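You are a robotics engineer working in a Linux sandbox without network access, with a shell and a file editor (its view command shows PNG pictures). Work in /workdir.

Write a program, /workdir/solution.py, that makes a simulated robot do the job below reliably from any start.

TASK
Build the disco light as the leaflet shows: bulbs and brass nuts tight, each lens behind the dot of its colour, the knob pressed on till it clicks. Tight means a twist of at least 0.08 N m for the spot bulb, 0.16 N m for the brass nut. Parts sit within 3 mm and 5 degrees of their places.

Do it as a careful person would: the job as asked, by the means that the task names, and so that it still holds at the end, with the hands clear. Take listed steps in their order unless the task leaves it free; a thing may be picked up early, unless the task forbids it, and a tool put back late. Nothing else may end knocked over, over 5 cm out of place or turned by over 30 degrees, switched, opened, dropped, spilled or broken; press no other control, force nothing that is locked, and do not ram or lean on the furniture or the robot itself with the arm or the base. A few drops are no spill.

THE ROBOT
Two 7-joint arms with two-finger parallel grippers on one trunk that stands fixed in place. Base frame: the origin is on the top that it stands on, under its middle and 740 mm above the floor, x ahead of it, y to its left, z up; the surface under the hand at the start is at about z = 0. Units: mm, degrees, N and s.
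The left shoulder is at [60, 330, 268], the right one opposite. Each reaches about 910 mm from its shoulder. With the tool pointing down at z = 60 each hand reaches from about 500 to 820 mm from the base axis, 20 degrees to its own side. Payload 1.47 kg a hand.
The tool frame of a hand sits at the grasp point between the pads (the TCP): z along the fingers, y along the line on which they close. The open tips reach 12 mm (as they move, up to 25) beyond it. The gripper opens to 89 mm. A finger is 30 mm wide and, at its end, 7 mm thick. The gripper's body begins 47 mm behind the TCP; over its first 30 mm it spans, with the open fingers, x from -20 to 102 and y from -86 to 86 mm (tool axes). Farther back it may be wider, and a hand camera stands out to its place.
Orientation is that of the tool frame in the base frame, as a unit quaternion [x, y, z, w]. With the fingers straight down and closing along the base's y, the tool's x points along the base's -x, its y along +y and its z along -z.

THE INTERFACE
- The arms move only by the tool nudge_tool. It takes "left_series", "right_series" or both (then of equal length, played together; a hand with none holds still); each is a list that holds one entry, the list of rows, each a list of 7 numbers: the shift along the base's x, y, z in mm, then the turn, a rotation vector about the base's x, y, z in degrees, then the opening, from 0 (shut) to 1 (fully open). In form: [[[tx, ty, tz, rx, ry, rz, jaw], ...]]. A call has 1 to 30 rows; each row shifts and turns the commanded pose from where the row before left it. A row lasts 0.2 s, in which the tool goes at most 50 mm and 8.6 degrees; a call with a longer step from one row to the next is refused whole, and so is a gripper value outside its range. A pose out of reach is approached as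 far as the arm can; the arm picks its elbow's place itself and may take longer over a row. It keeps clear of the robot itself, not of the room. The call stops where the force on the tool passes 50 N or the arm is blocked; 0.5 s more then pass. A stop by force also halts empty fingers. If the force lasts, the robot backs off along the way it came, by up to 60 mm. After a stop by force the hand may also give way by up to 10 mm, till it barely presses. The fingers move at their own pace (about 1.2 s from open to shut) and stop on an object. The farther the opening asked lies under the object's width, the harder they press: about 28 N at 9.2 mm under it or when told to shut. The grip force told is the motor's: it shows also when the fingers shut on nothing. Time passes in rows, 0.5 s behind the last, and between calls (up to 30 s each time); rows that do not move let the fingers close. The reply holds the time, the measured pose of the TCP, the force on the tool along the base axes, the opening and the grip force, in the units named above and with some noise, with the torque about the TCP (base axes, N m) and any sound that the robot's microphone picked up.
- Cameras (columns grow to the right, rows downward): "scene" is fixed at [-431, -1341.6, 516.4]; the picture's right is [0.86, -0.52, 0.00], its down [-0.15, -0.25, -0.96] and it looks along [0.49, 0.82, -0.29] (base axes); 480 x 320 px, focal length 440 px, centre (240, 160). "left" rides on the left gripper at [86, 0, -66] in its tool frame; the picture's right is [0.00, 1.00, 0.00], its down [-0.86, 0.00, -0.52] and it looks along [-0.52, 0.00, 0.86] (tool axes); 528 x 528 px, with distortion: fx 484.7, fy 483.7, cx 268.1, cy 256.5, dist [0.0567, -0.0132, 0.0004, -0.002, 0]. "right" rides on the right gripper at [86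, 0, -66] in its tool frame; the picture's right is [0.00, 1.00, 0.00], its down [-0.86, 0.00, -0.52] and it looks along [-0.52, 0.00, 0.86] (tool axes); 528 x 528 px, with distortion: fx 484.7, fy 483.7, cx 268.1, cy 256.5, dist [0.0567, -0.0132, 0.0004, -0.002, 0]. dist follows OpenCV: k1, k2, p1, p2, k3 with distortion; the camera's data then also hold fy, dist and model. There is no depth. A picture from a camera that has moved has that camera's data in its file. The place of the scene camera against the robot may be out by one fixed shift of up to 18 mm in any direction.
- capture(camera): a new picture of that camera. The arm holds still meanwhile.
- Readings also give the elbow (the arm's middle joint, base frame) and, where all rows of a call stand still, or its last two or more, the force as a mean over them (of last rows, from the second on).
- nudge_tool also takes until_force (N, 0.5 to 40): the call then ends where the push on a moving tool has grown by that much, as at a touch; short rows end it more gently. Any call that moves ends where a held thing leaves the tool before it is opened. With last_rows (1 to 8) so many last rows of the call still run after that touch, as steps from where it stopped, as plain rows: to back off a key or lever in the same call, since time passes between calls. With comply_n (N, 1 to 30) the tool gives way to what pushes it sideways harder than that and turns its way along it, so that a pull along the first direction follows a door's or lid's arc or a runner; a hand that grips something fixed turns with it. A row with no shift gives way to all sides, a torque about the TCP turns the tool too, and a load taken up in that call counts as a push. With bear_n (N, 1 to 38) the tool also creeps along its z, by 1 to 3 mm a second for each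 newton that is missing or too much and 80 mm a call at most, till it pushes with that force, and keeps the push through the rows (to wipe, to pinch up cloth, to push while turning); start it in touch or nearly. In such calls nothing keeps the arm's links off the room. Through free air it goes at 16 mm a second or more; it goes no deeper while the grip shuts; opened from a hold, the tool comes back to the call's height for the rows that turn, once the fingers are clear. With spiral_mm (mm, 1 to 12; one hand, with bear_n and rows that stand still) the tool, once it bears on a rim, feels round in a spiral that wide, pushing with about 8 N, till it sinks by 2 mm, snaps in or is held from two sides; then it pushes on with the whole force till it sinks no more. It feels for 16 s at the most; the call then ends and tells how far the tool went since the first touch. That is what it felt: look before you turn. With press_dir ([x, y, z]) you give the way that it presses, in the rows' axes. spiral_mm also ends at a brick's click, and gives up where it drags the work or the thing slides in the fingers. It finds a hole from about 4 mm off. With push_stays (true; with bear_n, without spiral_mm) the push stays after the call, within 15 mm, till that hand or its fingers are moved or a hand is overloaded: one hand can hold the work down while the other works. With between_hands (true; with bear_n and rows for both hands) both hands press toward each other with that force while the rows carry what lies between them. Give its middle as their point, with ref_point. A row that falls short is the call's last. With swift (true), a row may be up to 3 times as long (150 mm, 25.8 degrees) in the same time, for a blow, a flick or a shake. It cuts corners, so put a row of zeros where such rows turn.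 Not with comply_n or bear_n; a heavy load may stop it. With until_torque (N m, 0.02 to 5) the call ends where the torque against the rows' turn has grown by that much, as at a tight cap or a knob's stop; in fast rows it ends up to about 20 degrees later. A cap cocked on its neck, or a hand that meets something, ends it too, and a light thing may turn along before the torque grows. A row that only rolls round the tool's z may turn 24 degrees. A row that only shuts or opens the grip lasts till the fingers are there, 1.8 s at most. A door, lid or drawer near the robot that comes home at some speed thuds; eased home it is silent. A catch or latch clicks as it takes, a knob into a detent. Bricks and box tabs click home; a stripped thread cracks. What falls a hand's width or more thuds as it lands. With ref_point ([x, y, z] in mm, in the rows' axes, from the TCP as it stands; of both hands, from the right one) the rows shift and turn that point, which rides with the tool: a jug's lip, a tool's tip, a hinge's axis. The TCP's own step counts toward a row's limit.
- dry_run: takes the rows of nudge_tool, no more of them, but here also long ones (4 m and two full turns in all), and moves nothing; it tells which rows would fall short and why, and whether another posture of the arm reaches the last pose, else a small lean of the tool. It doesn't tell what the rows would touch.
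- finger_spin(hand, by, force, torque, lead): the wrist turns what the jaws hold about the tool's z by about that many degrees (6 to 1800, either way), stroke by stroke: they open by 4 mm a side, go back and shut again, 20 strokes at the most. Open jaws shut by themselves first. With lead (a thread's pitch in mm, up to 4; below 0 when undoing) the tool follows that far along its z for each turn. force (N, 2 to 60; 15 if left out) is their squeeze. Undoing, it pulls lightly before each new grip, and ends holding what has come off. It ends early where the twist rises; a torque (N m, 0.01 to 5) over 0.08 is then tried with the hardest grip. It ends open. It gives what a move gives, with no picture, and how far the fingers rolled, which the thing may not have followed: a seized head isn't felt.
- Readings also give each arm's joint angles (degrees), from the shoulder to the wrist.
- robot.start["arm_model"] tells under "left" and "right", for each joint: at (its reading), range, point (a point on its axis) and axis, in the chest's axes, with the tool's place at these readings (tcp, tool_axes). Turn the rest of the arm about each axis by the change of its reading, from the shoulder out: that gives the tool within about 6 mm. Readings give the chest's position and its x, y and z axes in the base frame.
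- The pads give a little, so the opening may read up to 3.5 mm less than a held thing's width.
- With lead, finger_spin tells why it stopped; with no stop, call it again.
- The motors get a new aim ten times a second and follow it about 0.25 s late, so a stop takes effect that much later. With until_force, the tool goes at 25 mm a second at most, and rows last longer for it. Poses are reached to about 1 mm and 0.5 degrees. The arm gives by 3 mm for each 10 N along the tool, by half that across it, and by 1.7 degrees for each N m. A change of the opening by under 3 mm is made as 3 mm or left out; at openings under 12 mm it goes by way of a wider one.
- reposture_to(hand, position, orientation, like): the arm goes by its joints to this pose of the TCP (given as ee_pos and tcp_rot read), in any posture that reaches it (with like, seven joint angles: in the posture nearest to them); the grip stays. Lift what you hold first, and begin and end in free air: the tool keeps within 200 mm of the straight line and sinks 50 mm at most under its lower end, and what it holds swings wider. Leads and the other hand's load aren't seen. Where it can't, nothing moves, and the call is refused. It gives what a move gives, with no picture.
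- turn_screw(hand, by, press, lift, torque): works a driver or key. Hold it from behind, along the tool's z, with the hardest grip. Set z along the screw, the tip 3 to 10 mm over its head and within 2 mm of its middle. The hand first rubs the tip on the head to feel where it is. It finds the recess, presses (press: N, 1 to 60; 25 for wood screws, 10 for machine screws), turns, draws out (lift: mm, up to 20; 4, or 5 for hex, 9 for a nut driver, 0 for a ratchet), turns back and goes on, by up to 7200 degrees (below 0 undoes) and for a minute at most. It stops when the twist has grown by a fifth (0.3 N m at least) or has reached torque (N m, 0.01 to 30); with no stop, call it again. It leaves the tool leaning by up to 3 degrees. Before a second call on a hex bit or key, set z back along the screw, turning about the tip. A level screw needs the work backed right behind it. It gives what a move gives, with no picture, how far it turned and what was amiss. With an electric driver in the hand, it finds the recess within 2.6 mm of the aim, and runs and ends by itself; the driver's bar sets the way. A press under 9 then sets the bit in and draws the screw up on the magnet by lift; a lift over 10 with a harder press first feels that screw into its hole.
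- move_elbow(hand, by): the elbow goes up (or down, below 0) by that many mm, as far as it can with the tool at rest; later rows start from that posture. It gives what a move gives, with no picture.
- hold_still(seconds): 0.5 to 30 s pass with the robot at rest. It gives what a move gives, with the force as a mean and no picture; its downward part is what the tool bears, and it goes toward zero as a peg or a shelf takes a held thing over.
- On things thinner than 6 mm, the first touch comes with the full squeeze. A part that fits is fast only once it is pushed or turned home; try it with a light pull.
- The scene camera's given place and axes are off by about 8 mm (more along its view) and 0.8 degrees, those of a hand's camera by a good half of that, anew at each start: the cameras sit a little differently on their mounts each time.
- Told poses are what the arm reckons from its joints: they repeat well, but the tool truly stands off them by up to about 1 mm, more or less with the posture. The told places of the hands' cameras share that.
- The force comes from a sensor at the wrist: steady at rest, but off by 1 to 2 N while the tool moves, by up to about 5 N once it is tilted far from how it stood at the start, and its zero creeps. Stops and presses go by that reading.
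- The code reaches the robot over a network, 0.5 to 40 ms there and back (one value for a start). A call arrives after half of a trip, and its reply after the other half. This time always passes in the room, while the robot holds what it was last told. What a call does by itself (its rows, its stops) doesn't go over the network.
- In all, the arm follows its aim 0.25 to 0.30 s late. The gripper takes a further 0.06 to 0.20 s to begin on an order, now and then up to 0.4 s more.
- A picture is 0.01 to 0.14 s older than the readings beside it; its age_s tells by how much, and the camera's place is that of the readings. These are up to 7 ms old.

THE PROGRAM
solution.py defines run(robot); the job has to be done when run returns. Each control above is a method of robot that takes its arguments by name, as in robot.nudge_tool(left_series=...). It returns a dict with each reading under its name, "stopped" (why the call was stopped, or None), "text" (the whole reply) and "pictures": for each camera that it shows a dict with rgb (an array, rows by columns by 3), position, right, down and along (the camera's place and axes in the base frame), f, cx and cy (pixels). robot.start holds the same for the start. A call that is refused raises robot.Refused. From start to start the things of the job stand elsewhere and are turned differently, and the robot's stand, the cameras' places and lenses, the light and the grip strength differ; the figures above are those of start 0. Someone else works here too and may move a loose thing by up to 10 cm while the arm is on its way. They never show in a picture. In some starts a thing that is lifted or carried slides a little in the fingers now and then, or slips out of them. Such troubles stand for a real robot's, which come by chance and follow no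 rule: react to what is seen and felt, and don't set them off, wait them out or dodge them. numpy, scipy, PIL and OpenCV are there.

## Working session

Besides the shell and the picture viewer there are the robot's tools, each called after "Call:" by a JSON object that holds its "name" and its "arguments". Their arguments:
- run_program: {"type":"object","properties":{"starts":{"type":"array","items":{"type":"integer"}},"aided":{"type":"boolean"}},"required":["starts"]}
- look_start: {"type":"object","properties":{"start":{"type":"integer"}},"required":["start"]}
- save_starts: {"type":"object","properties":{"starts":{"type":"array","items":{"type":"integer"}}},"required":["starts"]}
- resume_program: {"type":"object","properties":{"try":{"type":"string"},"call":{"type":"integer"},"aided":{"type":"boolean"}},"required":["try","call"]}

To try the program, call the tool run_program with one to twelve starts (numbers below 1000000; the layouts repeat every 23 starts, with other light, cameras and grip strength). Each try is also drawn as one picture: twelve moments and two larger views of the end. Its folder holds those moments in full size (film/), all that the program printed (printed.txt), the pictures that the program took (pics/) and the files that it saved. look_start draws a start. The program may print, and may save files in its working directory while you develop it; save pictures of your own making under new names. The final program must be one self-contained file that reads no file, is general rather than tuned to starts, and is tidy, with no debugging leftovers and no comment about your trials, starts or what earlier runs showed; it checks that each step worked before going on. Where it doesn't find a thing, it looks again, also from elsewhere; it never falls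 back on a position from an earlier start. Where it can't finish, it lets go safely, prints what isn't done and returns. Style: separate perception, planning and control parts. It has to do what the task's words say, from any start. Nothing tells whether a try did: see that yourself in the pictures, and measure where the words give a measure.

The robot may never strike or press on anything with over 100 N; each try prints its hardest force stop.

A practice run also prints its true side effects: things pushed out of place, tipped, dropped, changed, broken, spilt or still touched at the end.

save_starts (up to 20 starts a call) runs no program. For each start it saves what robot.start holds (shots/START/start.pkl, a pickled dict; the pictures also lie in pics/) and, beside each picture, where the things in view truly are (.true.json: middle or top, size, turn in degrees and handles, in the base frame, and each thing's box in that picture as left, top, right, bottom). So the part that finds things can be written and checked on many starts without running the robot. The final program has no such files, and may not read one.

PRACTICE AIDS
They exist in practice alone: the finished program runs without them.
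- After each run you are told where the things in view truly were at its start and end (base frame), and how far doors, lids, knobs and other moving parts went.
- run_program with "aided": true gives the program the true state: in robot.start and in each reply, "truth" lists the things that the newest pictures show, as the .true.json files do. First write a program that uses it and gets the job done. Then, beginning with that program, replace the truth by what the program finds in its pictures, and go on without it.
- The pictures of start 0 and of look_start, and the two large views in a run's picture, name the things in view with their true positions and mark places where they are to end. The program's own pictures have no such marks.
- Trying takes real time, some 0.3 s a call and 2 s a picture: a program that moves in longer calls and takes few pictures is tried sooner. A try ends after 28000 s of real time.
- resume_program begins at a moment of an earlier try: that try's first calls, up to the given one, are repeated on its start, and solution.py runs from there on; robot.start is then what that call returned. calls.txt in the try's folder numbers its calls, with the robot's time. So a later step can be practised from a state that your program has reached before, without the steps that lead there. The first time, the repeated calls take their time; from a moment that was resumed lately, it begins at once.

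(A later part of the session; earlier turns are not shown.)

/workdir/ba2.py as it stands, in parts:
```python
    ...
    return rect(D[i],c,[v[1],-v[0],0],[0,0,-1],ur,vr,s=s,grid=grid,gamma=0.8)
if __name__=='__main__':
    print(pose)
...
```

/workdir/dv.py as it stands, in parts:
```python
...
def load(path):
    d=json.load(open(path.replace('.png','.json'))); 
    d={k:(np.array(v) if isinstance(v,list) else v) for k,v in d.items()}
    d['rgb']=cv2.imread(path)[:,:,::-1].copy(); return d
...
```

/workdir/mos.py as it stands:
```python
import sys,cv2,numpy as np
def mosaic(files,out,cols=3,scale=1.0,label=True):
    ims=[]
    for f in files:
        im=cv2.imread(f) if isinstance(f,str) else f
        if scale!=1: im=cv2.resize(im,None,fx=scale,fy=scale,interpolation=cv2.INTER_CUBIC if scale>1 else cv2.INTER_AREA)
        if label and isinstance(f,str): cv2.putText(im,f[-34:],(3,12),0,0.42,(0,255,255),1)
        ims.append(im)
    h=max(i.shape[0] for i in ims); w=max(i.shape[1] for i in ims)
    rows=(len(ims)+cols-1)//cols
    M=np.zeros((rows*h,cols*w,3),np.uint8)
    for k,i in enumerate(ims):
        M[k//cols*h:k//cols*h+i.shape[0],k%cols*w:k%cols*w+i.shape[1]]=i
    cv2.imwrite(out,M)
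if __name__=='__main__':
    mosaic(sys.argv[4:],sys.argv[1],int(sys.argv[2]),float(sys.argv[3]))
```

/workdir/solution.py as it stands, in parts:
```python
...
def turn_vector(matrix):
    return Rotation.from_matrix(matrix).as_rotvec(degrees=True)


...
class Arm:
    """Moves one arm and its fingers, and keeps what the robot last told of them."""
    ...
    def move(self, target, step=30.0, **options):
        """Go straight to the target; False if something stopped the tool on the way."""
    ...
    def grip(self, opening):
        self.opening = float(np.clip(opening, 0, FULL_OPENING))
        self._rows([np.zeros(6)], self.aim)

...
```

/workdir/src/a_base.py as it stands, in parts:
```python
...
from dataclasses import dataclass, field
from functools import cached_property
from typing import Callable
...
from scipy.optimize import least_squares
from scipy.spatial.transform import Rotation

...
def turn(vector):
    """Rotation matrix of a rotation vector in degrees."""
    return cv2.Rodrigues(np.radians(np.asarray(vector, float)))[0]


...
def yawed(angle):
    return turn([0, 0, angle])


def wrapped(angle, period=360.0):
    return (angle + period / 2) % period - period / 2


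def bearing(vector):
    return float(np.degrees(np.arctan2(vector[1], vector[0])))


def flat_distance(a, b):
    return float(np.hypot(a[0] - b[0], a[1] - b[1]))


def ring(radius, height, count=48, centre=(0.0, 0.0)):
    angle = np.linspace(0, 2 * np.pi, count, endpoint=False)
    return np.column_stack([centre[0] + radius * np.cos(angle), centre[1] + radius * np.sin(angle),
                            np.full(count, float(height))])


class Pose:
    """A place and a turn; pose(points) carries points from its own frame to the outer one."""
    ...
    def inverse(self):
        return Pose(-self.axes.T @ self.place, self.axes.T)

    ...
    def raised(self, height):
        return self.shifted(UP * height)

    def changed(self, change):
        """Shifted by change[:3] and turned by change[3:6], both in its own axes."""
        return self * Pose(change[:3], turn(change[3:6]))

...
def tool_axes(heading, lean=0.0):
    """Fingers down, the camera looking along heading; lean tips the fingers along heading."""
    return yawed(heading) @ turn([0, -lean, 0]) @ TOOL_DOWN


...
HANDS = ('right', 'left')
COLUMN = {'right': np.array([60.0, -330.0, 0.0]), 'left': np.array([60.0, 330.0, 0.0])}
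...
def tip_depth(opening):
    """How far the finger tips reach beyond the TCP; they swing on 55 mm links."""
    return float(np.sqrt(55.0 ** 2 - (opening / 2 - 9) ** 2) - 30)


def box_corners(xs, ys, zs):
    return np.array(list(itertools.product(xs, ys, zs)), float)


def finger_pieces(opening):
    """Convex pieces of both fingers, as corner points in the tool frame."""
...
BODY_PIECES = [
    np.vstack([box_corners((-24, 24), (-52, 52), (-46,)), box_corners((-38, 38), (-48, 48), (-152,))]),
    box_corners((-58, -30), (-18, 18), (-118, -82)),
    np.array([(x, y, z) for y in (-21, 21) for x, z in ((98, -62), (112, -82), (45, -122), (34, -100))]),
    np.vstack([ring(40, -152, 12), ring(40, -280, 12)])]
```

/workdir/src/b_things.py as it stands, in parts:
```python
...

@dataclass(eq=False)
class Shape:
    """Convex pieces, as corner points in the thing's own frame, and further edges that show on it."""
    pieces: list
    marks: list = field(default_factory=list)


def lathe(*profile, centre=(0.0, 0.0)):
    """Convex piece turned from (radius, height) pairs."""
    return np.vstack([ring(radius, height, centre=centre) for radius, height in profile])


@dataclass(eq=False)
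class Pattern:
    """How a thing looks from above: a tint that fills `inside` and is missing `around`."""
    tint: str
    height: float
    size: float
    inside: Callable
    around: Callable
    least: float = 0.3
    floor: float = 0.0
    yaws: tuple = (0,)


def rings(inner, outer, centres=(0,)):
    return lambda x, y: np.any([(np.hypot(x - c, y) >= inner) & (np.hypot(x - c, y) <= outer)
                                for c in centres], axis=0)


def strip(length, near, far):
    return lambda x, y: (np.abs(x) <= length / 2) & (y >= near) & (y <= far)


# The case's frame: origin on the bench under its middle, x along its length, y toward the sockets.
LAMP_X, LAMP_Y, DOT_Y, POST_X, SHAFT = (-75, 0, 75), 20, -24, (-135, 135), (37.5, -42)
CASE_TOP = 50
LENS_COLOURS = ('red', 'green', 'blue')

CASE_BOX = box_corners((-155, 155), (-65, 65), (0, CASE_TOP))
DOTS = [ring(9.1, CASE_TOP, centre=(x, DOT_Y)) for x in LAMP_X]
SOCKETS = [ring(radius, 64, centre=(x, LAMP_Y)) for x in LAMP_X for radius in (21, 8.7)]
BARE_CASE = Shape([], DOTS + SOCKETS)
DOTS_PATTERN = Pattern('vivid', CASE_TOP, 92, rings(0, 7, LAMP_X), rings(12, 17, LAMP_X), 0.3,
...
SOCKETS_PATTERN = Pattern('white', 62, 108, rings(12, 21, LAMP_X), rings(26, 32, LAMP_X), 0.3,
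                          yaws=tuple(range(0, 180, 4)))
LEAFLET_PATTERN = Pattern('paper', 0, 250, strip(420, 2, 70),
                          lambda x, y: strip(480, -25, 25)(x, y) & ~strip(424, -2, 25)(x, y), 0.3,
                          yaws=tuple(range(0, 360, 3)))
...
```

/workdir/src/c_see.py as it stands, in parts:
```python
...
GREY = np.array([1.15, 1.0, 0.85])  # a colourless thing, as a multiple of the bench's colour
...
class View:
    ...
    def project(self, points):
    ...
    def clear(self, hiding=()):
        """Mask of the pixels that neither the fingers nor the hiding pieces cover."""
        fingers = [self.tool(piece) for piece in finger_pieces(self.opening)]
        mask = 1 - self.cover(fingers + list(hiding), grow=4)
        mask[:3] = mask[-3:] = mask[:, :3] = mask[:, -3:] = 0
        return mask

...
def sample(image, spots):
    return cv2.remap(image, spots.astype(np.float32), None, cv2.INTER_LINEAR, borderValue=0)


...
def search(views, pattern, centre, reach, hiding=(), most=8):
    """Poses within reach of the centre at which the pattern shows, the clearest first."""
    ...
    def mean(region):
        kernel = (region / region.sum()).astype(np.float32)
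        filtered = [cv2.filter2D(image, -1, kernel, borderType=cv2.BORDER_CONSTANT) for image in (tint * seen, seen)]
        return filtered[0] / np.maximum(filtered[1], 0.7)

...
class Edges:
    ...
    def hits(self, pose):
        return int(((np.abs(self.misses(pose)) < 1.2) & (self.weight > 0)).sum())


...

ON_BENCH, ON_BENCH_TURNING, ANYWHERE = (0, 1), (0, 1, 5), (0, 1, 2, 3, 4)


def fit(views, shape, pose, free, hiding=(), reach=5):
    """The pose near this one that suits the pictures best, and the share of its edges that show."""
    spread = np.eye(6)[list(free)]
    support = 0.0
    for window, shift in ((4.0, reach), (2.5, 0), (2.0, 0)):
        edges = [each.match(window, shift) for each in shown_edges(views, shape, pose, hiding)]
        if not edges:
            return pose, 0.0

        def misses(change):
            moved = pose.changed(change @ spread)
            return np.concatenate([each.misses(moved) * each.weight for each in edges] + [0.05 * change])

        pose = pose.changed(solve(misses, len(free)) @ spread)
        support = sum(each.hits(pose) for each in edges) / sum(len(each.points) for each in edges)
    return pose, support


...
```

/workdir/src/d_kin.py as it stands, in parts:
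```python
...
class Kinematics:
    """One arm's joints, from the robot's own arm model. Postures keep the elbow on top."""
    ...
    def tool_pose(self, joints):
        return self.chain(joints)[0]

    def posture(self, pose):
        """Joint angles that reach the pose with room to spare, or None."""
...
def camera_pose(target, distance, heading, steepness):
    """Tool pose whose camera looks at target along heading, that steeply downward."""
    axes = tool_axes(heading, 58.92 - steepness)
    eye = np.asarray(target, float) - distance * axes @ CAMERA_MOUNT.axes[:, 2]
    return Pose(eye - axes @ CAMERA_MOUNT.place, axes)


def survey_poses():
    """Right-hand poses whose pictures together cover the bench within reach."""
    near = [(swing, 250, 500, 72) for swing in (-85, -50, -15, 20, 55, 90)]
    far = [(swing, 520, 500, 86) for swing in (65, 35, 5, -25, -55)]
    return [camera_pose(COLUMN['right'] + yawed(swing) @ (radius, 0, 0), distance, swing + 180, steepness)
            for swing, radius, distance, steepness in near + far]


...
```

```bash
cd /workdir; python3 - <<'E'
s=open('src/b_things.py').read()
s=s[:s.index('@dataclass(eq=False)\nclass Kind')]+'''@dataclass(eq=False)
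class Kind:
    """A sort of part. Its frame has the origin in the middle of its underside."""
    name: str
    shape: Shape
    pattern: Pattern
    width: float  # between the pads
    grip: float  # lowest that the pads may reach
    entry: float  # height of its underside where it begins to go onto the case,
    seated: float  # where it comes to rest by itself,
    home: float  # and where it ends
    torque: float = 0.0  # to which it is screwed
    pitch: float = 0.0
    leans: tuple = (0, 15, -15, 25, -25, 35)
    offsets: tuple = (0,)  # of the grip along the part's x
    turns: tuple = tuple(range(0, 360, 15))  # that leave it the same

    @property
    def size(self):
        return np.vstack(self.shape.pieces).max(axis=0)

    @property
    def free(self):
        return ON_BENCH if len(self.turns) > 2 else ON_BENCH_TURNING


ON_BENCH, ON_BENCH_TURNING = (0, 1), (0, 1, 5)

KNOB = Kind('knob', Shape([lathe((10.5, 0), (10.5, 17.5), (9.5, 19))], [ring(10, 18.3)]),
            Pattern('yellow', 12, 24, rings(0, 9), rings(17, 22), 0.45),
            width=21, grip=4, entry=64.5, seated=53.5, home=52)
BULB = Kind('bulb', Shape([lathe((7, 0), (7, 22)), lathe((7, 22), (19.5, 47), (19.5, 57.6), (8, 64))],
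                          [ring(19.7, 57.6)]),
            Pattern('white', 64, 30, rings(0, 16), rings(23, 29), 0.4, floor=6),
            width=39, grip=45, entry=64, seated=59.5, home=50.5, torque=0.12, pitch=2.82, leans=(0,))
BARREL = Kind('barrel', Shape([lathe((26, 0), (26, 76))], [ring(23.7, 76), ring(26.2, 76)]),
              Pattern('bright', 76, 28, rings(23.5, 26.5), rings(17, 22), 0.15),
              width=52, grip=48, entry=114.5, seated=50, home=50)
LENS_SHAPE = Shape([lathe((22, 0), (26, 7), (26, 10)), lathe((21, 10), (21, 22), (18.8, 25.3), (8, 28.5))],
                   [ring(18.8, 25.3)])
LENSES = {colour: Kind(f'{colour} lens', LENS_SHAPE, Pattern(colour, 14, 40, rings(0, 23), rings(32, 38), 0.35),
                       width=42, grip=12, entry=126, seated=118.5, home=118.5)
          for colour in LENS_COLOURS}
PLATE = Kind('front plate',
             Shape([box_corners((-150, 150), (-29, 29), (0, 4))], [ring(21.8, 3.5, centre=(x, 0)) for x in LAMP_X]),
             Pattern('white', 18, 166, lambda x, y: strip(296, -27, 27)(x, y) & ~rings(0, 24, LAMP_X)(x, y),
                     lambda x, y: strip(324, -40, 40)(x, y) & ~strip(308, -33, 33)(x, y) | rings(0, 18, LAMP_X)(x, y),
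                     floor=14, yaws=tuple(range(0, 180, 3))),
             width=58, grip=-5, entry=147, seated=129, home=129,
             leans=(0, 15, -15), offsets=(0, 20, -20, 37, -37, 55, -55), turns=(0, 180))
NUT = Kind('nut', Shape([lathe((9, 0), (11.7, 5), (11.7, 15), (11.2, 16))], [ring(11.2, 16), ring(2.8, 16)]),
           Pattern('yellow', 10, 24, rings(0, 10), rings(17, 22), 0.45),
           width=23.5, grip=4, entry=147, seated=140, home=133, torque=0.24, pitch=1.0)


@dataclass(eq=False)
class Part:
    kind: Kind
    pose: Pose

    def pieces(self):
        return [self.pose(piece) for piece in self.kind.shape.pieces]


@dataclass(eq=False)
class Seat:
    """Where a part belongs, in the case's frame."""
    kind: Kind
    x: float
    y: float

    def pose(self, height):
        return Pose((self.x, self.y, height))


def seats_in_order(dot_colours):
    """The leaflet's steps; dot_colours are those of the dots at LAMP_X."""
    lamps = list(zip(LAMP_X, dot_colours))[::-1]
    return ([Seat(KNOB, *SHAFT)]
            + [Seat(kind, x, LAMP_Y) for kind in (BULB, BARREL) for x, _ in lamps]
            + [Seat(LENSES[colour], x, LAMP_Y) for x, colour in lamps]
            + [Seat(PLATE, 0, LAMP_Y)] + [Seat(NUT, x, LAMP_Y) for x in POST_X])
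'''
s=s.replace("BARE_CASE =","POSTS = [lathe((5.5, CASE_TOP), (5.5, 129), (3, 147), centre=(x, LAMP_Y)) for x in POST_X]\nSTUDS = [ring(2, 146.7, centre=(x, LAMP_Y)) for x in POST_X]\nBARE_CASE =")
open('src/b_things.py','w').write(s)
s=open('src/c_see.py').read()
s=s.replace("ON_BENCH, ON_BENCH_TURNING, ANYWHERE = (0, 1), (0, 1, 5), (0, 1, 2, 3, 4)\n\n\n","")
s+='''

def colour_at(views, points):
    """Mean colour at the points over the views that show them all, as a multiple of the bench's."""
    colours = []
    for view in views:
        spots = view.project(points)[None]
        if sample(view.clear(), spots).all():
            colours.append(sample(view.rgb, spots)[0].mean(axis=0) / view.camera.bench_colour)
    return np.mean(colours, axis=0) if colours else np.ones(3)


# ---- What stands where ----

MIDDLE, SPAN = np.array([320.0, -230.0, 0.0]), 580.0  # of the stretch of bench that the hands reach
SURE = 0.55  # share of its edges that a thing has to show


class Bench:
    """What is known of the things on the bench, and how pictures add to it."""

    def __init__(self):
        self.case = None
        self.leaflet = None
        self.loose = []
        self.fitted = {}  # the pose of the part on each seat, in the case's frame
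        self.bulb_holes = []

    def fitted_parts(self):
        return [Part(seat.kind, self.case * pose) for seat, pose in self.fitted.items()]

    def hiding(self, but=None):
        """Pieces of the things that may hide a loose part."""
        parts = [part for part in self.loose + self.fitted_parts() if part is not but]
        return [self.case(piece) for piece in (CASE_BOX, *POSTS)] + [p for part in parts for p in part.pieces()]

    def find_bare_case(self, views):
        rows = search(views, SOCKETS_PATTERN, MIDDLE, SPAN, most=3)
        fits = [fit(views, BARE_CASE, row * Pose((0, 0, 0), yawed(side)) * Pose((0, -LAMP_Y, 0)),
                    ON_BENCH_TURNING, reach=16, settle=False) for _, row in rows for side in (0, 180)]
        pose, support = max(fits, key=lambda each: each[1], default=(None, 0))
        if support > SURE:
            self.case = pose
        return support > SURE

    def dot_colours(self, views):
        colours = [colour_at(views, self.case(ring(4, CASE_TOP, 8, (x, DOT_Y)))) / GREY for x in LAMP_X]
        order = max(itertools.permutations(range(3)),
                    key=lambda order: sum(colour[i] for colour, i in zip(colours, order)))
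        return [LENS_COLOURS[i] for i in order]

    def track_case(self, views, held=()):
        """Lay the case's marks on the pictures again; False if they are not where they were."""
        marks = Shape([], DOTS + SOCKETS + STUDS + [ring(0, 0)][:0])
        hiding = list(held) + [piece for part in self.fitted_parts() for piece in part.pieces()]
        pose, support = fit(views, marks, self.case, ON_BENCH_TURNING, hiding)
        if support > SURE:
            self.case = pose
        return support

    def find_leaflet(self, views):
        behind = self.case((0, 200, 0))
        for _, pose in search(views, LEAFLET_PATTERN, behind, 260):
            if pose.inverse()(self.case.place)[1] < -60:
                self.leaflet = pose
                return True
        return False

    def is_clear_spot(self, place):
        """False within the case or the leaflet, whose sockets and drawings look like parts."""
        in_case = (np.abs(self.case.inverse()(place)[:2]) < (155, 65)).all()
        x, y, _ = self.leaflet.inverse()(place)
        return not in_case and not (abs(x) < 210 and y > 0)

    def sightings(self, views, kind, centre, reach, but=None):
        """Poses at which the views show a part of this kind, the surest first."""
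        found = []
        for score, rough in search(views, kind.pattern, centre, reach):
            if not self.is_clear_spot(rough.place):
                continue
            pose, support = fit(views, kind.shape, rough, kind.free, self.hiding(but))
            if kind in (KNOB, NUT):
                middle, top = (colour_at(views, pose(ring(radius, kind.size[2], 8))).sum() for radius in (1, 7))
                support *= (middle < 0.8 * top) == (kind is NUT)
            if support > SURE:
                found.append((score * support, pose))
        return [pose for _, pose in sorted(found, key=lambda each: -each[0])]

    def take_stock(self, views, kinds):
        """Look for one loose part for each of the kinds; gives the kinds that were not found."""
        self.loose, missing = [], []
        for kind in dict.fromkeys(kinds):
            poses = self.sightings(views, kind, MIDDLE, SPAN)[:kinds.count(kind)]
            self.loose += [Part(kind, pose) for pose in poses]
            missing += [kind] * (kinds.count(kind) - len(poses))
        self.bulb_holes = self.bulb_holes or [part.pose.place for part in self.loose if part.kind is BULB]
        return missing

    def track_part(self, views, part):
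        """Find the part again near where it was; False if it is not there."""
        others = [other.pose.place for other in self.loose if other.kind is part.kind and other is not part]
        for pose in self.sightings(views, part.kind, part.pose.place, 130, but=part):
            if all(flat_distance(pose.place, other) > 15 for other in others):
                step = 360 / len(part.kind.turns)
                part.pose = Pose(pose.place, part.pose.axes @ yawed(
                    wrapped(pose.yaw - part.pose.yaw, step) * (part.kind.free == ON_BENCH_TURNING)))
                return True
        return False
'''
s=s.replace("def fit(views, shape, pose, free, hiding=(), reach=5):","def fit(views, shape, pose, free, hiding=(), reach=5, settle=True):")
s=s.replace("""    for window, shift in ((4.0, reach), (2.5, 0), (2.0, 0)):
""","""    for window, shift in ((4.0, reach), (2.5, 0), (2.0, 0)) if settle else ((4.0, reach), (2.0, reach)):
""")
s=s.replace("""        support = sum(each.hits(pose) for each in edges) / sum(len(each.points) for each in edges)
    return pose, support
""","""        hits = sum(each.hits(pose) if settle else np.count_nonzero(each.weight) for each in edges)
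        support = hits / sum(len(each.points) for each in edges)
    return pose, support
""")
s=s.replace(" + [ring(0, 0)][:0]","")
open('src/c_see.py','w').write(s)

s=open('src/d_kin.py').read()
s=s[:s.index('def survey_poses')]+'''def survey_poses(shift=0):
    """Right-hand poses whose pictures together cover the bench within reach."""
    near = [(swing + shift, 250, 500, 72) for swing in (-85, -50, -15, 20, 55, 90)]
    far = [(swing + shift, 520, 500, 86) for swing in (65, 35, 5, -25, -55)]
    return [camera_pose(COLUMN['right'] + yawed(swing) @ (radius, 0, 0), distance, swing + 180, steepness)
            for swing, radius, distance, steepness in near + far]


def over_case(hand, case, along, height, roll):
    """Fingers down over the case, or as near to it as the arm comfortably gets."""
    spot = case((along, 0, 0)) - COLUMN[hand]
    swing = bearing(spot)
    radius = np.clip(np.linalg.norm(spot), 250, 570)
    return Pose(COLUMN[hand] + yawed(swing) @ (radius, 0, height), tool_axes(swing + 180 + roll))


def calibration_poses(hand, case):
    return ([over_case(hand, case, along, 320, roll) for along, roll in ((-80, -110), (80, 0), (-40, 110))]
            + [over_case(hand, case, 0, 215, roll) for roll in (120, 40, -40, -120)])


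def parking_pose(hand):
    """Out of the other arm's way: the right arm swung aside, the left drawn in over its column."""
    swing, radius, height = (-88, 400, 360) if hand == 'right' else (10, 180, 430)
    return Pose(COLUMN[hand] + yawed(swing) @ (radius, 0, height), tool_axes(swing + 180))


# ---- Keeping clear ----

@dataclass
class Solid:
    """A box with these half sizes, widened by a radius round its z: an obstacle."""
    pose: Pose
    half: tuple
    radius: float = 0.0

    def distance(self, points):
        x, y, cap = (np.abs((points - self.pose.place) @ self.pose.axes) - self.half).T
        side = np.hypot(np.maximum(x, 0), np.maximum(y, 0)) + np.minimum(np.maximum(x, y), 0) - self.radius
        return np.hypot(np.maximum(side, 0), np.maximum(cap, 0)) + np.minimum(np.maximum(side, cap), 0)


def pillar(place, radius, top, bottom=-50.0):
    return Solid(Pose((*place[:2], (top + bottom) / 2)), (0, 0, (top - bottom) / 2), radius)


def part_solids(part):
    solids = []
    for piece in part.kind.shape.pieces:
        middle, half = (piece.max(axis=0) + piece.min(axis=0)) / 2, np.ptp(piece, axis=0) / 2
        radius = half[0] * (part.kind is not PLATE)
        solids.append(Solid(part.pose * Pose(middle), half - (radius, radius, 0), radius))
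    return solids


def obstacles(bench, hand, but=None):
    """Everything that this hand has to keep clear of while the other one is parked."""
    other = HANDS[1 - HANDS.index(hand)]
    solids = [Solid(Pose((0, 0, -100)), (2000, 2000, 100)),
              pillar((0, 0), 50, 80), Solid(Pose((-30, 0, 90)), (96, 29, 12)),
              Solid(Pose((-22, 0, 100), turn((0, -13, 0))) * Pose((0, 0, 350)), (24, 17, 350)),
              pillar(COLUMN[hand], 60, 330, 160), pillar(COLUMN[other], 105, 600, 160),
              pillar(parking_pose(other).place, 115, 700, parking_pose(other).place[2] - 25)]
    solids += [pillar(column, radius, top) for column in COLUMN.values() for radius, top in ((48, 160), (65, 14))]
    if bench.case:
        solids.append(Solid(bench.case, (155, 65, CASE_TOP)))
        solids += [pillar(bench.case((x, LAMP_Y, 0)), 23, 64) for x in LAMP_X]
        solids += [pillar(bench.case((x, LAMP_Y, 0)), radius, top)
                   for x in POST_X for radius, top in ((6, 129), (3, 147))]
    if bench.leaflet:
        solids.append(Solid(bench.leaflet * Pose((0, 0, 0), turn((-27, 0, 0))) * Pose((0, 48, 150)), (214, 52, 152)))
    solids += [pillar(hole, 36, 26) for hole in bench.bulb_holes]
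    parts = [part for part in bench.loose + bench.fitted_parts() if part is not but] if bench.case else []
    return solids + [solid for part in parts for solid in part_solids(part)]


def surface(pieces, spacing):
    """Points about that far apart on the faces of convex pieces."""
    points = []
    for piece in pieces:
        for a, b, c in piece[ConvexHull(piece).simplices]:
            count = int(max(np.linalg.norm([a - b, b - c, c - a], axis=1)) / spacing) + 1
            u, v = np.dstack(np.meshgrid(*[np.linspace(0, 1, count + 1)] * 2)).reshape(-1, 2).T
            points.append((a + np.outer(u, b - a) + np.outer(v, c - a))[u + v < 1.001])
    points = np.vstack(points)
    _, kept = np.unique(np.round(points / spacing), axis=0, return_index=True)
    return np.vstack([points[kept], *(piece for piece in pieces if len(piece) <= 12)])


@lru_cache(maxsize=None)
def hand_surface(opening):
    return np.vstack([surface(finger_pieces(opening), 6), surface(BODY_PIECES, 14)])


def clearances(solids, points, poses):
    """How near the points of the tool come to each solid over these poses."""
    placed = np.vstack([pose(points) for pose in poses])
    return np.array([solid.distance(placed).min() for solid in solids])


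def backed(pose, distance):
    return pose.changed((0, 0, -distance, 0, 0, 0))


def route(kinematics, start, joints, goal, points, solids):
    """The lowest clear way by the joints: pairs of pose and posture, from over start to over goal."""
    room = np.minimum(20, np.minimum(*(clearances(solids, points, [end]) for end in (start, goal))) - 2)
    for rises in sorted(itertools.product(range(0, 241, 40), repeat=2), key=lambda pair: sum(pair) + max(pair)):
        ends = [backed(end, rise) for end, rise in zip((start, goal), rises)]
        first, last = kinematics.posture(ends[0]) if rises[0] else joints, kinematics.posture(ends[1])
        if first is None or last is None:
            continue
        count = int(np.abs(last - first).max() / 4) + 2
        poses = [kinematics.tool_pose(each) for each in np.linspace(first, last, count)]
        if (clearances(solids, points, poses) > room).all():
            postures = np.linspace(first, last, int(abs(last[0] - first[0]) / 50) + 2)[1:-1]
            return [(ends[0], first), *((kinematics.tool_pose(each), each) for each in postures), (ends[1], last)]
    return None


# ---- Grasps ----

FINGER_GAP = 7.0  # between an open finger and the part
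HOVER = 85.0  # how far back the hand looks and travels
SPIN_START, SPIN_STROKE = -80.0, 170.0  # the wrist's angles while it screws


def grip_frame(kind, lean=0.0, offset=0.0):
    """The tool in the frame of the part that it holds. A leaning hand grips with its pads' low corners."""
    along = np.clip(0.6 * lean, -11, 11)
    axes = tool_axes(0, lean)
    height = kind.grip + (15 - abs(along)) * abs(np.sin(np.radians(lean)))
    return Pose((offset, 0, height) - axes @ (along, 0, tip_depth(kind.width)), axes)


@dataclass
class Grasp:
    """A way to bring a part to a seat. The turns are those of the grip round the part's axis."""
    hand: str
    part: Part
    frame: Pose
    pick_turn: float
    place_turn: float
    cost: float

    def at_part(self):
        return self.part.pose * Pose((0, 0, 0), yawed(self.pick_turn)) * self.frame

    def at_seat(self, case, seat, height):
        return case * seat.pose(height) * Pose((0, 0, 0), yawed(self.place_turn)) * self.frame


def pick_rise(kind):
    """How far the hand goes straight down onto a part, and straight up with it."""
    return max(kind.size[2] - kind.grip + 8, 30)


def place_rise(kind):
    return kind.entry - kind.seated + 8


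def station_cost(kinematics, solids, kind, low, rise, screwing=False):
    """How awkward it is to come down to this pose of the tool; None if it cannot be done."""
    poses = [low, low.raised(rise), backed(low.raised(rise), HOVER)]
    if screwing:
        poses += [low.changed((0, 0, kind.seated - kind.home, 0, 0, roll)) for roll in np.linspace(0, SPIN_STROKE, 8)]
    postures = []
    for pose in poses[:4] + poses[4:][-1:]:
        postures.append(kinematics.posture(pose))
        if postures[-1] is None:
            return None
    if screwing and postures[0][6] > 0:
        return None
    opening = kind.width + 2 * (9.0 if screwing else FINGER_GAP)
    near = [solid for solid in solids if solid.distance(low.place[None])[0] < 300]
    room = clearances(near, hand_surface(opening), poses)
    if room.min() < 1.0:
        return None
    wrist = abs(postures[0][6] - SPIN_START * screwing)
    return float((np.maximum(14 - room, 0) ** 2).sum() / 10 + (wrist / 40) ** 2)


def best_turns(kinematics, solids, kind, pose, frame, rise, screwing=False):
    """(cost, turn) for the turns at which the hand can hold a part that stands at the pose."""
    costs = [(station_cost(kinematics, solids, kind, pose * Pose((0, 0, 0), yawed(angle)) * frame, rise, screwing), angle)
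             for angle in kind.turns]
    return sorted(each for each in costs if each[0] is not None)


def grasps(bench, arms, seat):
    """Ways to bring a loose part to the seat, the easiest first."""
    kind, found = seat.kind, []
    for hand, lean, offset in itertools.product(HANDS, kind.leans, kind.offsets):
        base = 25 * HANDS.index(hand) + 0.4 * abs(lean) + 0.2 * abs(offset)
        if found and base > min(grasp.cost for grasp in found) - LEAST_COST:
            continue
        kinematics, frame = arms[hand].kinematics, grip_frame(kind, lean, offset)
        places = best_turns(kinematics, obstacles(bench, hand), kind, bench.case * seat.pose(kind.seated),
                            frame, place_rise(kind), screwing=kind.torque > 0 and lean == 0)
        for part in [part for part in bench.loose if part.kind is kind and places]:
            picks = best_turns(kinematics, obstacles(bench, hand, but=part), kind, part.pose, frame, pick_rise(kind))
            found += [Grasp(hand, part, frame, pick, place, base + pick_cost + place_cost)
                      for pick_cost, pick in picks[:3] for place_cost, place in places[:2]]
    return sorted(found, key=lambda grasp: grasp.cost)


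LEAST_COST = 0.0
'''
open('src/d_kin.py','w').write(s)
s=open('src/a_base.py').read()
s=s.replace("from functools import cached_property","from functools import cached_property, lru_cache").replace("from scipy.spatial.transform","from scipy.spatial import ConvexHull\nfrom scipy.spatial.transform")
open('src/a_base.py','w').write(s)
E
cat > t6.py <<'E'
exec(open('dev.py').read())
# planning check over all layouts, from the true places
import json
NAMES={'speed knob':KNOB,'brass nut':NUT,'spot bulb':BULB,'lamp barrel':BARREL,'front plate':PLATE,**{c+' lens':LENSES[c] for c in LENS_COLOURS}}
def things(s):
    T={}
    for k in (s,s+23):
        for f in glob.glob(f'shots/{k}/pics/*.true.json'):
            for t in json.load(open(f))['things']: T[t['name'],round(t['centre'][0]/10),round(t['centre'][1]/10)]=t
    return list(T.values())
class A: pass
for s in map(int,sys.argv[1:]):
    st=pickle.load(open(f'shots/{s}/start.pkl','rb')); arms={}
    for h in HANDS: arms[h]=A(); arms[h].kinematics=Kinematics(h,st['arm_model'][h],np.array(st['chest position']))
    b=Bench()
    for t in things(s):
        p=Pose([*t['centre'][:2],0],yawed(t['yaw']))
        if 'case' in t['name']: b.case=p
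        elif t['name']=='leaflet': b.leaflet=p*Pose([0,-96,0])
        elif t['name'] in NAMES:
            k=NAMES[t['name']]; b.loose.append(Part(k,Pose(p.place+(0,0,k.pattern.floor),p.axes if k is PLATE else None)))
    b.bulb_holes=[p.pose.place for p in b.loose if p.kind is BULB]
    out=[]; t0=time.time()
    for seat in seats_in_order(LENS_COLOURS):
        if not any(p.kind is seat.kind for p in b.loose): out.append(seat.kind.name[:4]+':?')
        else:
            G=grasps(b,arms,seat)
            if not G: out.append(seat.kind.name[:4]+':NONE'); b.loose.remove([p for p in b.loose if p.kind is seat.kind][0])
            else:
                g=G[0]; lean=180-g.frame.tilt; b.loose.remove(g.part)
                out.append(f"{seat.kind.name[:4]}:{'L' if g.hand=='left' else ''}{g.cost:.0f}"+(f"/{lean:.0f}" if lean>1 else '')+(f"@{g.frame.place[0]:.0f}" if seat.kind is PLATE else ''))
        b.fitted[seat]=seat.pose(seat.kind.home)
    print(s,' '.join(out),f'{time.time()-t0:.0f}s',flush=True)
E
export OMP_NUM_THREADS=1; (python3 t6.py 0 2 4 6 8 10 12 14 16 18 20 22 > v/p1.txt 2>&1 &  python3 t6.py 1 3 5 7 9 11 13 15 17 19 21 > v/p2.txt 2>&1; wait); cat v/p1.txt v/p2.txt
```

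```text
0 knob:29/35 bulb:10 bulb:2 bulb:? barr:1 barr:1 barr:0 blue:5 gree:5 red :5 fron:7@0 nut:16/15 nut:16/15 11s
2 knob:19/15 bulb:10 bulb:0 bulb:11 barr:1 barr:1 barr:0 blue:5 gree:6 red :5 fron:8@0 nut:16/15 nut:25/35 12s
4 knob:19/15 bulb:10 bulb:0 bulb:? barr:1 barr:1 barr:0 blue:5 gree:5 red :5 fron:8@0 nut:16/15 nut:16/15 10s
6 knob:24/25 bulb:10 bulb:0 bulb:10 barr:1 barr:1 barr:0 blue:5 gree:5 red :5 fron:8@0 nut:16/15 nut:20/25 11s
8 knob:24/25 bulb:10 bulb:0 bulb:10 barr:1 barr:1 barr:0 blue:5 gree:5 red :5 fron:8@0 nut:16/15 nut:20/25 12s
10 knob:37/35 bulb:10 bulb:0 bulb:10 barr:1 barr:0 barr:0 blue:5 gree:5 red :5 fron:6@0 nut:16/15 nut:16/15 13s
12 knob:12 bulb:L39 bulb:L32 bulb:NONE barr:0 barr:1 barr:1 blue:5 gree:5 red :5 fron:10@0 nut:16/15 nut:16/15 14s
14 knob:20/15 bulb:11 bulb:1 bulb:10 barr:1 barr:1 barr:1 blue:5 gree:17/25 red :5 fron:7@0 nut:16/15 nut:16/15 12s
16 knob:24/25 bulb:L52 bulb:0 bulb:11 barr:6/15 barr:0 barr:2 blue:5 gree:5 red :5 fron:6@0 nut:16/15 nut:20/25 11s
18 knob:NONE bulb:10 bulb:? bulb:? barr:1 barr:1 barr:0 blue:5 gree:6 red :5 fron:8@0 nut:16/15 nut:16/15 12s
20 knob:28/35 bulb:10 bulb:0 bulb:10 barr:1 barr:1 barr:0 blue:5 gree:5 red :5 fron:7@0 nut:16/15 nut:16/15 11s
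22 knob:31/35 bulb:NONE bulb:0 bulb:11 barr:6/15 barr:0 barr:0 blue:11/15 gree:5 red :5 fron:5@0 nut:16/15 nut:16/15 12s
1 knob:19/15 bulb:10 bulb:0 bulb:11 barr:1 barr:1 barr:0 blue:5 gree:5 red :5 fron:8@0 nut:16/15 nut:25/35 13s
3 knob:19/15 bulb:10 bulb:0 bulb:10 barr:1 barr:1 barr:0 blue:5 gree:16/25 red :5 fron:9@0 nut:16/15 nut:20/25 14s
5 knob:19/15 bulb:10 bulb:0 bulb:10 barr:1 barr:1 barr:1 blue:5 gree:20/35 red :5 fron:9@0 nut:16/15 nut:16/15 14s
7 knob:12 bulb:L40 bulb:NONE bulb:NONE barr:0 barr:1 barr:1 blue:5 gree:5 red :5 fron:19@-55 nut:16/15 nut:16/15 16s
9 knob:19/15 bulb:10 bulb:0 bulb:11 barr:1 barr:1 barr:0 blue:5 gree:5 red :5 fron:7@0 nut:16/15 nut:20/25 11s
11 knob:12 bulb:L40 bulb:NONE bulb:NONE barr:0 barr:0 barr:1 blue:5 gree:6 red :5 fron:7@0 nut:16/15 nut:16/15 14s
13 knob:19/15 bulb:L44 bulb:NONE bulb:NONE barr:0 barr:1 barr:1 blue:5 gree:5 red :5 fron:9@0 nut:16/15 nut:16/15 14s
15 knob:30/35 bulb:10 bulb:0 bulb:10 barr:1 barr:1 barr:0 blue:5 gree:5 red :5 fron:8@0 nut:16/15 nut:16/15 11s
17 knob:NONE bulb:10 bulb:0 bulb:10 barr:1 barr:1 barr:0 blue:5 gree:5 red :5 fron:8@0 nut:16/15 nut:20/25 12s
19 knob:NONE bulb:10 bulb:0 bulb:? barr:1 barr:0 barr:0 blue:5 gree:7 red :5 fron:7@0 nut:16/15 nut:20/25 13s
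21 knob:33/35 bulb:10 bulb:0 bulb:? barr:1 barr:1 barr:0 blue:5 gree:16/25 red :5 fron:8@0 nut:16/15 nut:25/35 14s
```

```bash
cd /workdir; cat > t7.py <<'E'
src=open('t6.py').read(); exec(src[:src.index('for s in map')])
def world(s):
    st=pickle.load(open(f'shots/{s}/start.pkl','rb')); K={h:Kinematics(h,st['arm_model'][h],np.array(st['chest position'])) for h in HANDS}
    b=Bench()
    for t in things(s):
        p=Pose([*t['centre'][:2],0],yawed(t['yaw']))
        if 'case' in t['name']: b.case=p
        elif t['name']=='leaflet': b.leaflet=p*Pose([0,-96,0])
        elif t['name'] in NAMES:
            k=NAMES[t['name']]; b.loose.append(Part(k,Pose(p.place+(0,0,k.pattern.floor),p.axes if k is PLATE else None)))
    b.bulb_holes=[p.pose.place for p in b.loose if p.kind is BULB]
    return b,K
def why(b,K,h,kind,pose,lean,rise,but=None):
    S=obstacles(b,h,but); out=[]
    for a in range(0,360,15):
        low=pose*Pose([0,0,0],yawed(a))*grip_frame(kind,lean); P=[low,low.raised(rise),backed(low.raised(rise),HOVER)]
        q=[K[h].posture(p) for p in P]
        if any(x is None for x in q): out.append('ik'+''.join(str(i) for i,x in enumerate(q) if x is None)); continue
        r=clearances(S,hand_surface(kind.width+14),P); out.append(f'{r.min():.0f}#{r.argmin()}')
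    print('  ',h[0],lean,' '.join(out))
if __name__=='__main__':
  for s in (17,18,19):
    b,K=world(s); p=[p for p in b.loose if p.kind is KNOB][0]; print(s,p.pose.place,flat_distance(p.pose.place,COLUMN['right']),b.case.inverse()(p.pose.place))
    for lean in(15,25,35): why(b,K,'right',KNOB,p.pose,lean,30,p)
  for s in (7,13):
    b,K=world(s)
    for p in b.loose:
        if p.kind is BULB:
            print(s,p.pose.place,flat_distance(p.pose.place,COLUMN['right']))
            for h in HANDS: why(b,K,h,BULB,p.pose,0,30,p)
  b,K=world(22); print(22)
  for h in HANDS: why(b,K,h,BULB,b.case*Pose([75,20,59.5]),0,12)
E
python3 t7.py
```

```text
17 [ 156. -326.    0.] 96.08329719571451 [  52.44 -140.24    0.  ]
   r 15 ik012 ik012 ik012 ik012 ik012 ik012 ik012 ik012 ik01 ik01 ik01 ik01 ik01 ik01 ik01 ik01 ik01 ik012 ik012 ik012 ik012 ik012 ik012 ik012
   r 25 ik012 ik012 ik012 ik012 ik012 ik012 ik01 ik01 ik01 ik01 ik01 ik01 ik01 ik01 ik01 ik01 ik01 ik01 ik01 ik012 ik012 ik012 ik012 ik012
   r 35 ik012 ik012 ik012 ik012 ik012 ik01 ik01 ik01 ik0 -12#11 -22#11 -22#11 -22#11 -22#11 -22#11 -22#11 -20#11 ik01 ik01 ik01 ik01 ik012 ik012 ik012
18 [ 194. -347.    0.] 135.07405376311175 [  86.38 -109.67    0.  ]
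   r 15 ik012 ik012 ik012 ik012 ik012 ik012 ik01 ik01 ik01 ik01 ik01 ik01 ik01 ik01 ik01 ik01 ik01 ik01 ik012 ik012 ik012 ik012 ik012 ik012
   r 25 ik012 ik012 ik012 ik012 ik012 ik01 ik01 ik01 ik0 -0#11 -2#11 -2#11 -13#14 -13#14 -4#13 ik0 ik01 ik01 ik01 ik012 ik012 ik012 ik012 ik012
   r 35 ik012 ik012 ik012 ik012 ik01 ik01 -0#11 -1#11 -4#11 -5#11 -20#11 -22#11 -22#11 -22#11 -22#11 -22#11 -22#11 -16#11 ik01 ik01 ik012 ik012 ik012 ik012
19 [ 190. -383.    0.] 140.38874598770374 [142.35 -95.5    0.  ]
   r 15 ik012 ik012 ik012 ik012 ik012 ik01 ik01 ik01 ik01 ik01 ik01 ik01 ik01 ik01 ik01 ik01 ik01 ik012 ik012 ik012 ik012 ik012 ik012 ik012
   r 25 ik012 ik012 ik012 ik012 ik01 ik01 ik01 -5#11 -7#11 -7#11 -4#11 -1#11 -3#17 -6#14 -10#14 ik01 ik01 ik01 ik012 ik012 ik012 ik012 ik012 ik012
   r 35 ik012 ik012 ik012 ik01 ik01 -2#11 -0#11 -3#11 -7#11 -10#11 -9#11 -6#11 -22#11 -22#11 -22#11 -22#11 -22#11 ik01 ik01 ik012 ik012 ik012 ik012 ik012
7 [  -3. -142.    6.] 198.27506146764904
   r 0 ik01 ik01 ik01 ik01 ik01 ik01 ik012 ik012 ik012 ik01 ik01 ik01 ik01 ik01 ik01 ik01 ik01 ik01 ik01 ik01 ik01 ik01 ik01 ik01
   l 0 18#34 9#34 4#34 -1#34 1#34 -2#5 -18#5 -19#5 -21#5 -11#5 11#5 25#34 18#34 9#34 4#34 -1#34 ik012 ik012 ik012 ik012 15#34 23#34 27#20 25#34
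7 [  50. -170.    6.] 160.31219541881399
   r 0 ik01 ik01 ik01 ik01 ik01 ik012 ik012 ik012 ik01 ik01 ik01 ik01 ik01 ik01 ik01 ik01 ik01 ik01 ik01 ik01 ik01 ik01 ik01 ik01
   l 0 -13#5 -14#5 -10#5 -6#5 -34#5 -55#5 -56#5 -59#5 -46#5 -20#5 -6#5 -13#5 -13#5 -14#5 -10#5 -6#5 -2#5 ik012 ik012 ik012 -4#5 -4#5 -6#5 -13#5
7 [ 103. -199.    6.] 137.87675656179326
   r 0 ik01 ik01 ik01 ik01 ik012 ik012 ik012 ik01 ik01 ik01 ik01 ik01 ik01 ik01 ik01 ik01 ik01 ik01 ik01 ik01 ik01 ik01 ik01 ik01
   l 0 -36#5 -28#5 -34#5 -62#5 -81#5 -76#5 -76#5 -50#5 -28#5 -32#5 -37#5 -36#5 -36#5 -28#5 -27#5 -26#5 -27#5 ik012 ik012 ik012 -28#5 -32#5 -37#5 -36#5
13 [  40. -158.    6.] 173.1588865753069
   r 0 ik01 ik01 ik01 ik01 ik01 ik012 ik012 ik012 ik012 ik01 ik01 ik01 ik01 ik01 ik01 ik01 ik01 ik01 ik01 ik01 ik01 ik01 ik01 ik01
   l 0 -1#5 -1#5 1#5 -1#34 -18#5 -40#5 -45#5 -46#5 -38#5 -15#5 7#5 1#5 -1#5 -1#5 1#5 -1#34 1#34 ik012 ik012 ik012 8#5 9#5 7#5 1#5
13 [  91. -189.    6.] 144.3675863897433
   r 0 ik01 ik01 ik01 ik01 ik012 ik012 ik012 ik01 ik01 ik01 ik01 ik01 ik01 ik01 ik01 ik01 ik01 ik01 ik01 ik01 ik01 ik01 ik01 ik01
   l 0 -30#5 -25#5 -22#5 -47#5 -71#5 -70#5 -74#5 -57#5 -29#5 -21#5 -29#5 -29#5 -30#5 -25#5 -22#5 -18#5 -21#5 ik012 ik012 ik012 -20#5 -21#5 -29#5 -29#5
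13 [ 142. -220.    6.] 137.20058308913997
   r 0 ik01 ik01 ik012 ik012 ik012 ik012 ik01 ik01 ik01 ik01 ik01 ik01 ik01 ik01 ik01 ik01 ik01 ik01 ik01 ik01 ik01 ik01 ik01 ik01
   l 0 -29#5 -41#5 -69#5 -81#5 -80#5 -71#5 -44#5 -29#5 -34#5 -37#5 -37#5 -35#5 -29#5 -26#5 -28#5 -27#5 -27#5 ik012 ik012 ik012 ik012 -37#5 -37#5 -35#5
22
   r 0 ik0 ik0 ik0 ik0 ik0 ik0 ik012 ik012 ik012 ik0 ik0 ik0 ik0 ik0 ik0 ik0 ik0 ik0 ik0 ik0 ik0 ik0 ik0 ik0
   l 0 ik012 ik012 ik012 7#5 -1#5 -27#5 -43#5 -38#5 -43#5 -27#5 -1#5 7#5 1#5 2#5 1#5 7#5 10#5 11#18 10#5 11#18 10#5 12#5 10#5 7#5
```

```bash
cd /workdir; cat > t8.py <<'E'
src=open('t7.py').read(); exec(src[:src.index("if __name__")])
b,K=world(17); k=K['right']; print(k.range.T); print(k.points); print(k.axes); print(k.reading,k.tool.place)
k.JOINT_MARGIN=np.full(7,-400)
for z,lean in ((27,0),(76,0),(130,0),(160,0),(27,15),(27,25),(27,35),(27,45)):
    print(z,lean,end=': ')
    for r in (90,110,140,170,200,230):
        q=k.posture(Pose(COLUMN['right']+(r,0,z),tool_axes(180,lean))); print(r,None if q is None else np.round(q[[1,3,5]]),end=' ')
    print()
E
python3 t8.py; grep -h -o "[a-z ]*joints allow[^.]*\." runs/*/printed.txt | sort | uniq -c | head -5; grep -n "fall short" runs/*/printed.txt | cut -c1-420 | head -8
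```

```text
[[-175. -116. -175.   -3. -175.  -95. -175.]
 [ 175.  118.  175.  181.  175.  178.  175.]]
[[  60.  -329.9  267.9]
 [  60.  -329.9  267.9]
 [  55.3 -254.7  551.1]
 [  56.6 -305.5  564.6]
 [  66.1 -654.3  603.5]
 [  66.1 -654.3  603.5]
 [  68.3 -730.4  506.7]]
[[ 0.    0.    1.  ]
 [ 1.    0.06  0.  ]
 [-0.02  0.26  0.97]
 [ 1.    0.03  0.01]
 [ 0.03 -0.99 -0.11]
 [ 1.    0.03  0.  ]
 [ 0.   -0.   -1.  ]]
[-86.43 -14.89  -2.02 111.26  -0.52  83.54  91.66] [  68.4 -730.7  356.9]
27 0: 90 None 110 None 140 [-68. 197.  52.] 170 [-41. 189.  32.] 200 [-28. 183.  25.] 230 [-19. 177.  22.] 
76 0: 90 [-155.  200.  135.] 110 [-121.  196.  104.] 140 [-84. 191.  73.] 170 [-61. 186.  55.] 200 [-46. 181.  45.] 230 [-34. 175.  39.] 
130 0: 90 [-113.  186.  107.] 110 [-101.  185.   96.] 140 [-84. 183.  82.] 170 [-69. 179.  70.] 200 [-56. 175.  61.] 230 [-45. 170.  55.] 
160 0: 90 [-105.  180.  105.] 110 [-96. 179.  97.] 140 [-82. 177.  85.] 170 [-70. 174.  75.] 200 [-58. 171.  67.] 230 [-48. 167.  61.] 
27 15: 90 [-57. 192.  60.] 110 [-43. 187.  51.] 140 [-30. 181.  44.] 170 [-21. 176.  41.] 200 [-14. 170.  39.] 230 [ -8. 164.  39.] 
27 25: 90 [-31. 183.  54.] 110 [-25. 179.  51.] 140 [-17. 173.  49.] 170 [-11. 167.  49.] 200 [ -5. 161.  49.] 230 [ -0. 155.  50.] 
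27 35: 90 [-15. 174.  56.] 110 [-11. 170.  56.] 140 [ -5. 164.  56.] 170 [ -1. 159.  57.] 200 [  4. 153.  58.] 230 [  8. 147.  60.] 
27 45: 90 [ -2. 166.  61.] 110 [  1. 162.  62.] 140 [  5. 156.  64.] 170 [  9. 150.  65.] 200 [ 13. 144.  68.] 230 [ 17. 138.  70.] 
      1 left joints allow a turn about the tool's z of: [50.
runs/005_start0/printed.txt:3:{'stopped': None, 'text': "right hand would fall short: row 2, 3 (row 2: the arm would meet the robot's body; short by 79.0 mm and 0.0 degrees; no clear posture reaches the last pose from here)", 'right hand would fall short': "row 2, 3 (row 2: the arm would meet the robot's body; short by 79.0 mm and 0.0 degrees; no clear posture reaches the last pose from here)", 'pictures': {}}
runs/005_start0/printed.txt:4:{'stopped': None, 'text': "right hand would fall short: row 2, 3 (row 2: the arm would meet the robot's body; short by 24.0 mm and 5.0 degrees; no clear posture reaches the last pose from here; it does with the tool turned by [0.0, 14.0, 5.0] degrees about the base axes)", 'right hand would fall short': "row 2, 3 (row 2: the arm would meet the robot's body; short by 24.0 mm and 5.0 degre
```

```bash
cd /workdir; cat > build.py <<'E'
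import sys,glob
parts=sorted(glob.glob('src/*.py'))+sys.argv[1:]
open('solution.py','w').write(''.join(open(p).read() for p in parts))
E
cat > dev_x.py <<'E'

import pickle
def run(robot):
    A={h:Arm(robot,h) for h in HANDS}
    def travel(h,pose):
        a=A[h]; q1=a.kinematics.posture(pose)
        if q1 is None: print('no ik',h,np.round(pose.place)); return False
        q0=a.joints; n=int(np.abs(q1-q0)[0]/50)+1
        for i in range(1,n+1):
            q=q0+(q1-q0)*i/n; p=pose if i==n else a.kinematics.tool_pose(q)
            if not a.swing(p,q): print('refused/stopped',h,np.round(p.place),np.round(q),a.reply['stopped']); return False
        return True
    def dry(h,poses):
        a=A[h]; P=[a.aim]+poses
        rows=[[*map(float,b.place-c.place),*map(float,turn_vector(b.axes@c.axes.T)),a.opening/89] for c,b in zip(P,P[1:])]
        return robot.dry_run(**{h+'_series':[rows]})['text']
    a=A['left']; a.move(Pose([*a.pose.place[:2],400],a.pose.axes)); travel('left',parking_pose('left'))
    a=A['right']; a.move(Pose([*a.pose.place[:2],390],a.pose.axes)); a.grip(36)
    sw=-88
    for lean,rs in ((0,(200,180,160,140)),(15,(140,120,100)),(25,(110,95))):
        for r in rs:
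            low=Pose(COLUMN['right']+yawed(sw)@(r,0,28),tool_axes(sw+180,lean))
            hov=backed(low.raised(30),150)
            if not travel('right',hov): continue
            t=dry('right',[low.raised(30),low]); print(lean,r,'DRY',t[:20] if 'every' in t else t[28:260])
            a.move(low.raised(30)); a.move(low); print('    real',np.round(a.pose.place-low.place,1),a.joints,a.reply['stopped'])
            a.move(low.raised(30)); a.move(hov)
    travel('right',Pose(COLUMN['right']+yawed(-60)@(400,0,360),tool_axes(120)))
    A['left'].grip(54)
    for psw,pr in ((-88,400),(-88,560),(-125,560)):
        travel('right',Pose(COLUMN['right']+yawed(psw)@(pr,0,360),tool_axes(psw+180)))
        print('park',psw,pr,a.joints)
        travel('left',Pose([260,-100,330],tool_axes(115)))
        for b in (0,50,80,105):
            for roll in (90,0):
                res=''
                for r in (200,180,160,140,125,110):
                    p=COLUMN['right']+yawed(b)@(r,0,76); hd=b+180 if roll==0 else b+90
                    p2=COLUMN['right']+yawed(b)@(240,0,200)
                    t=dry('left',[Pose(p2,tool_axes(hd)),Pose(p2-(0,0,124),tool_axes(hd)),Pose(p,tool_axes(hd))]) if b<70 else dry('left',[Pose(p+(0,0,130),tool_axes(hd)),Pose(p,tool_axes(hd))])
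                    res+=f' {r}:'+('ok' if 'every' in t else t[t.find('(')+1:][:60].replace("the arm would meet ",'').replace('short by','')[:42])
                    if 'every' not in t: break
                print('  bearing',b,'roll',roll,res)
        travel('left',parking_pose('left'))
    for c in ('scene',): robot.capture(camera=c)
E
python3 build.py dev_x.py
```

```text
(no output)
```

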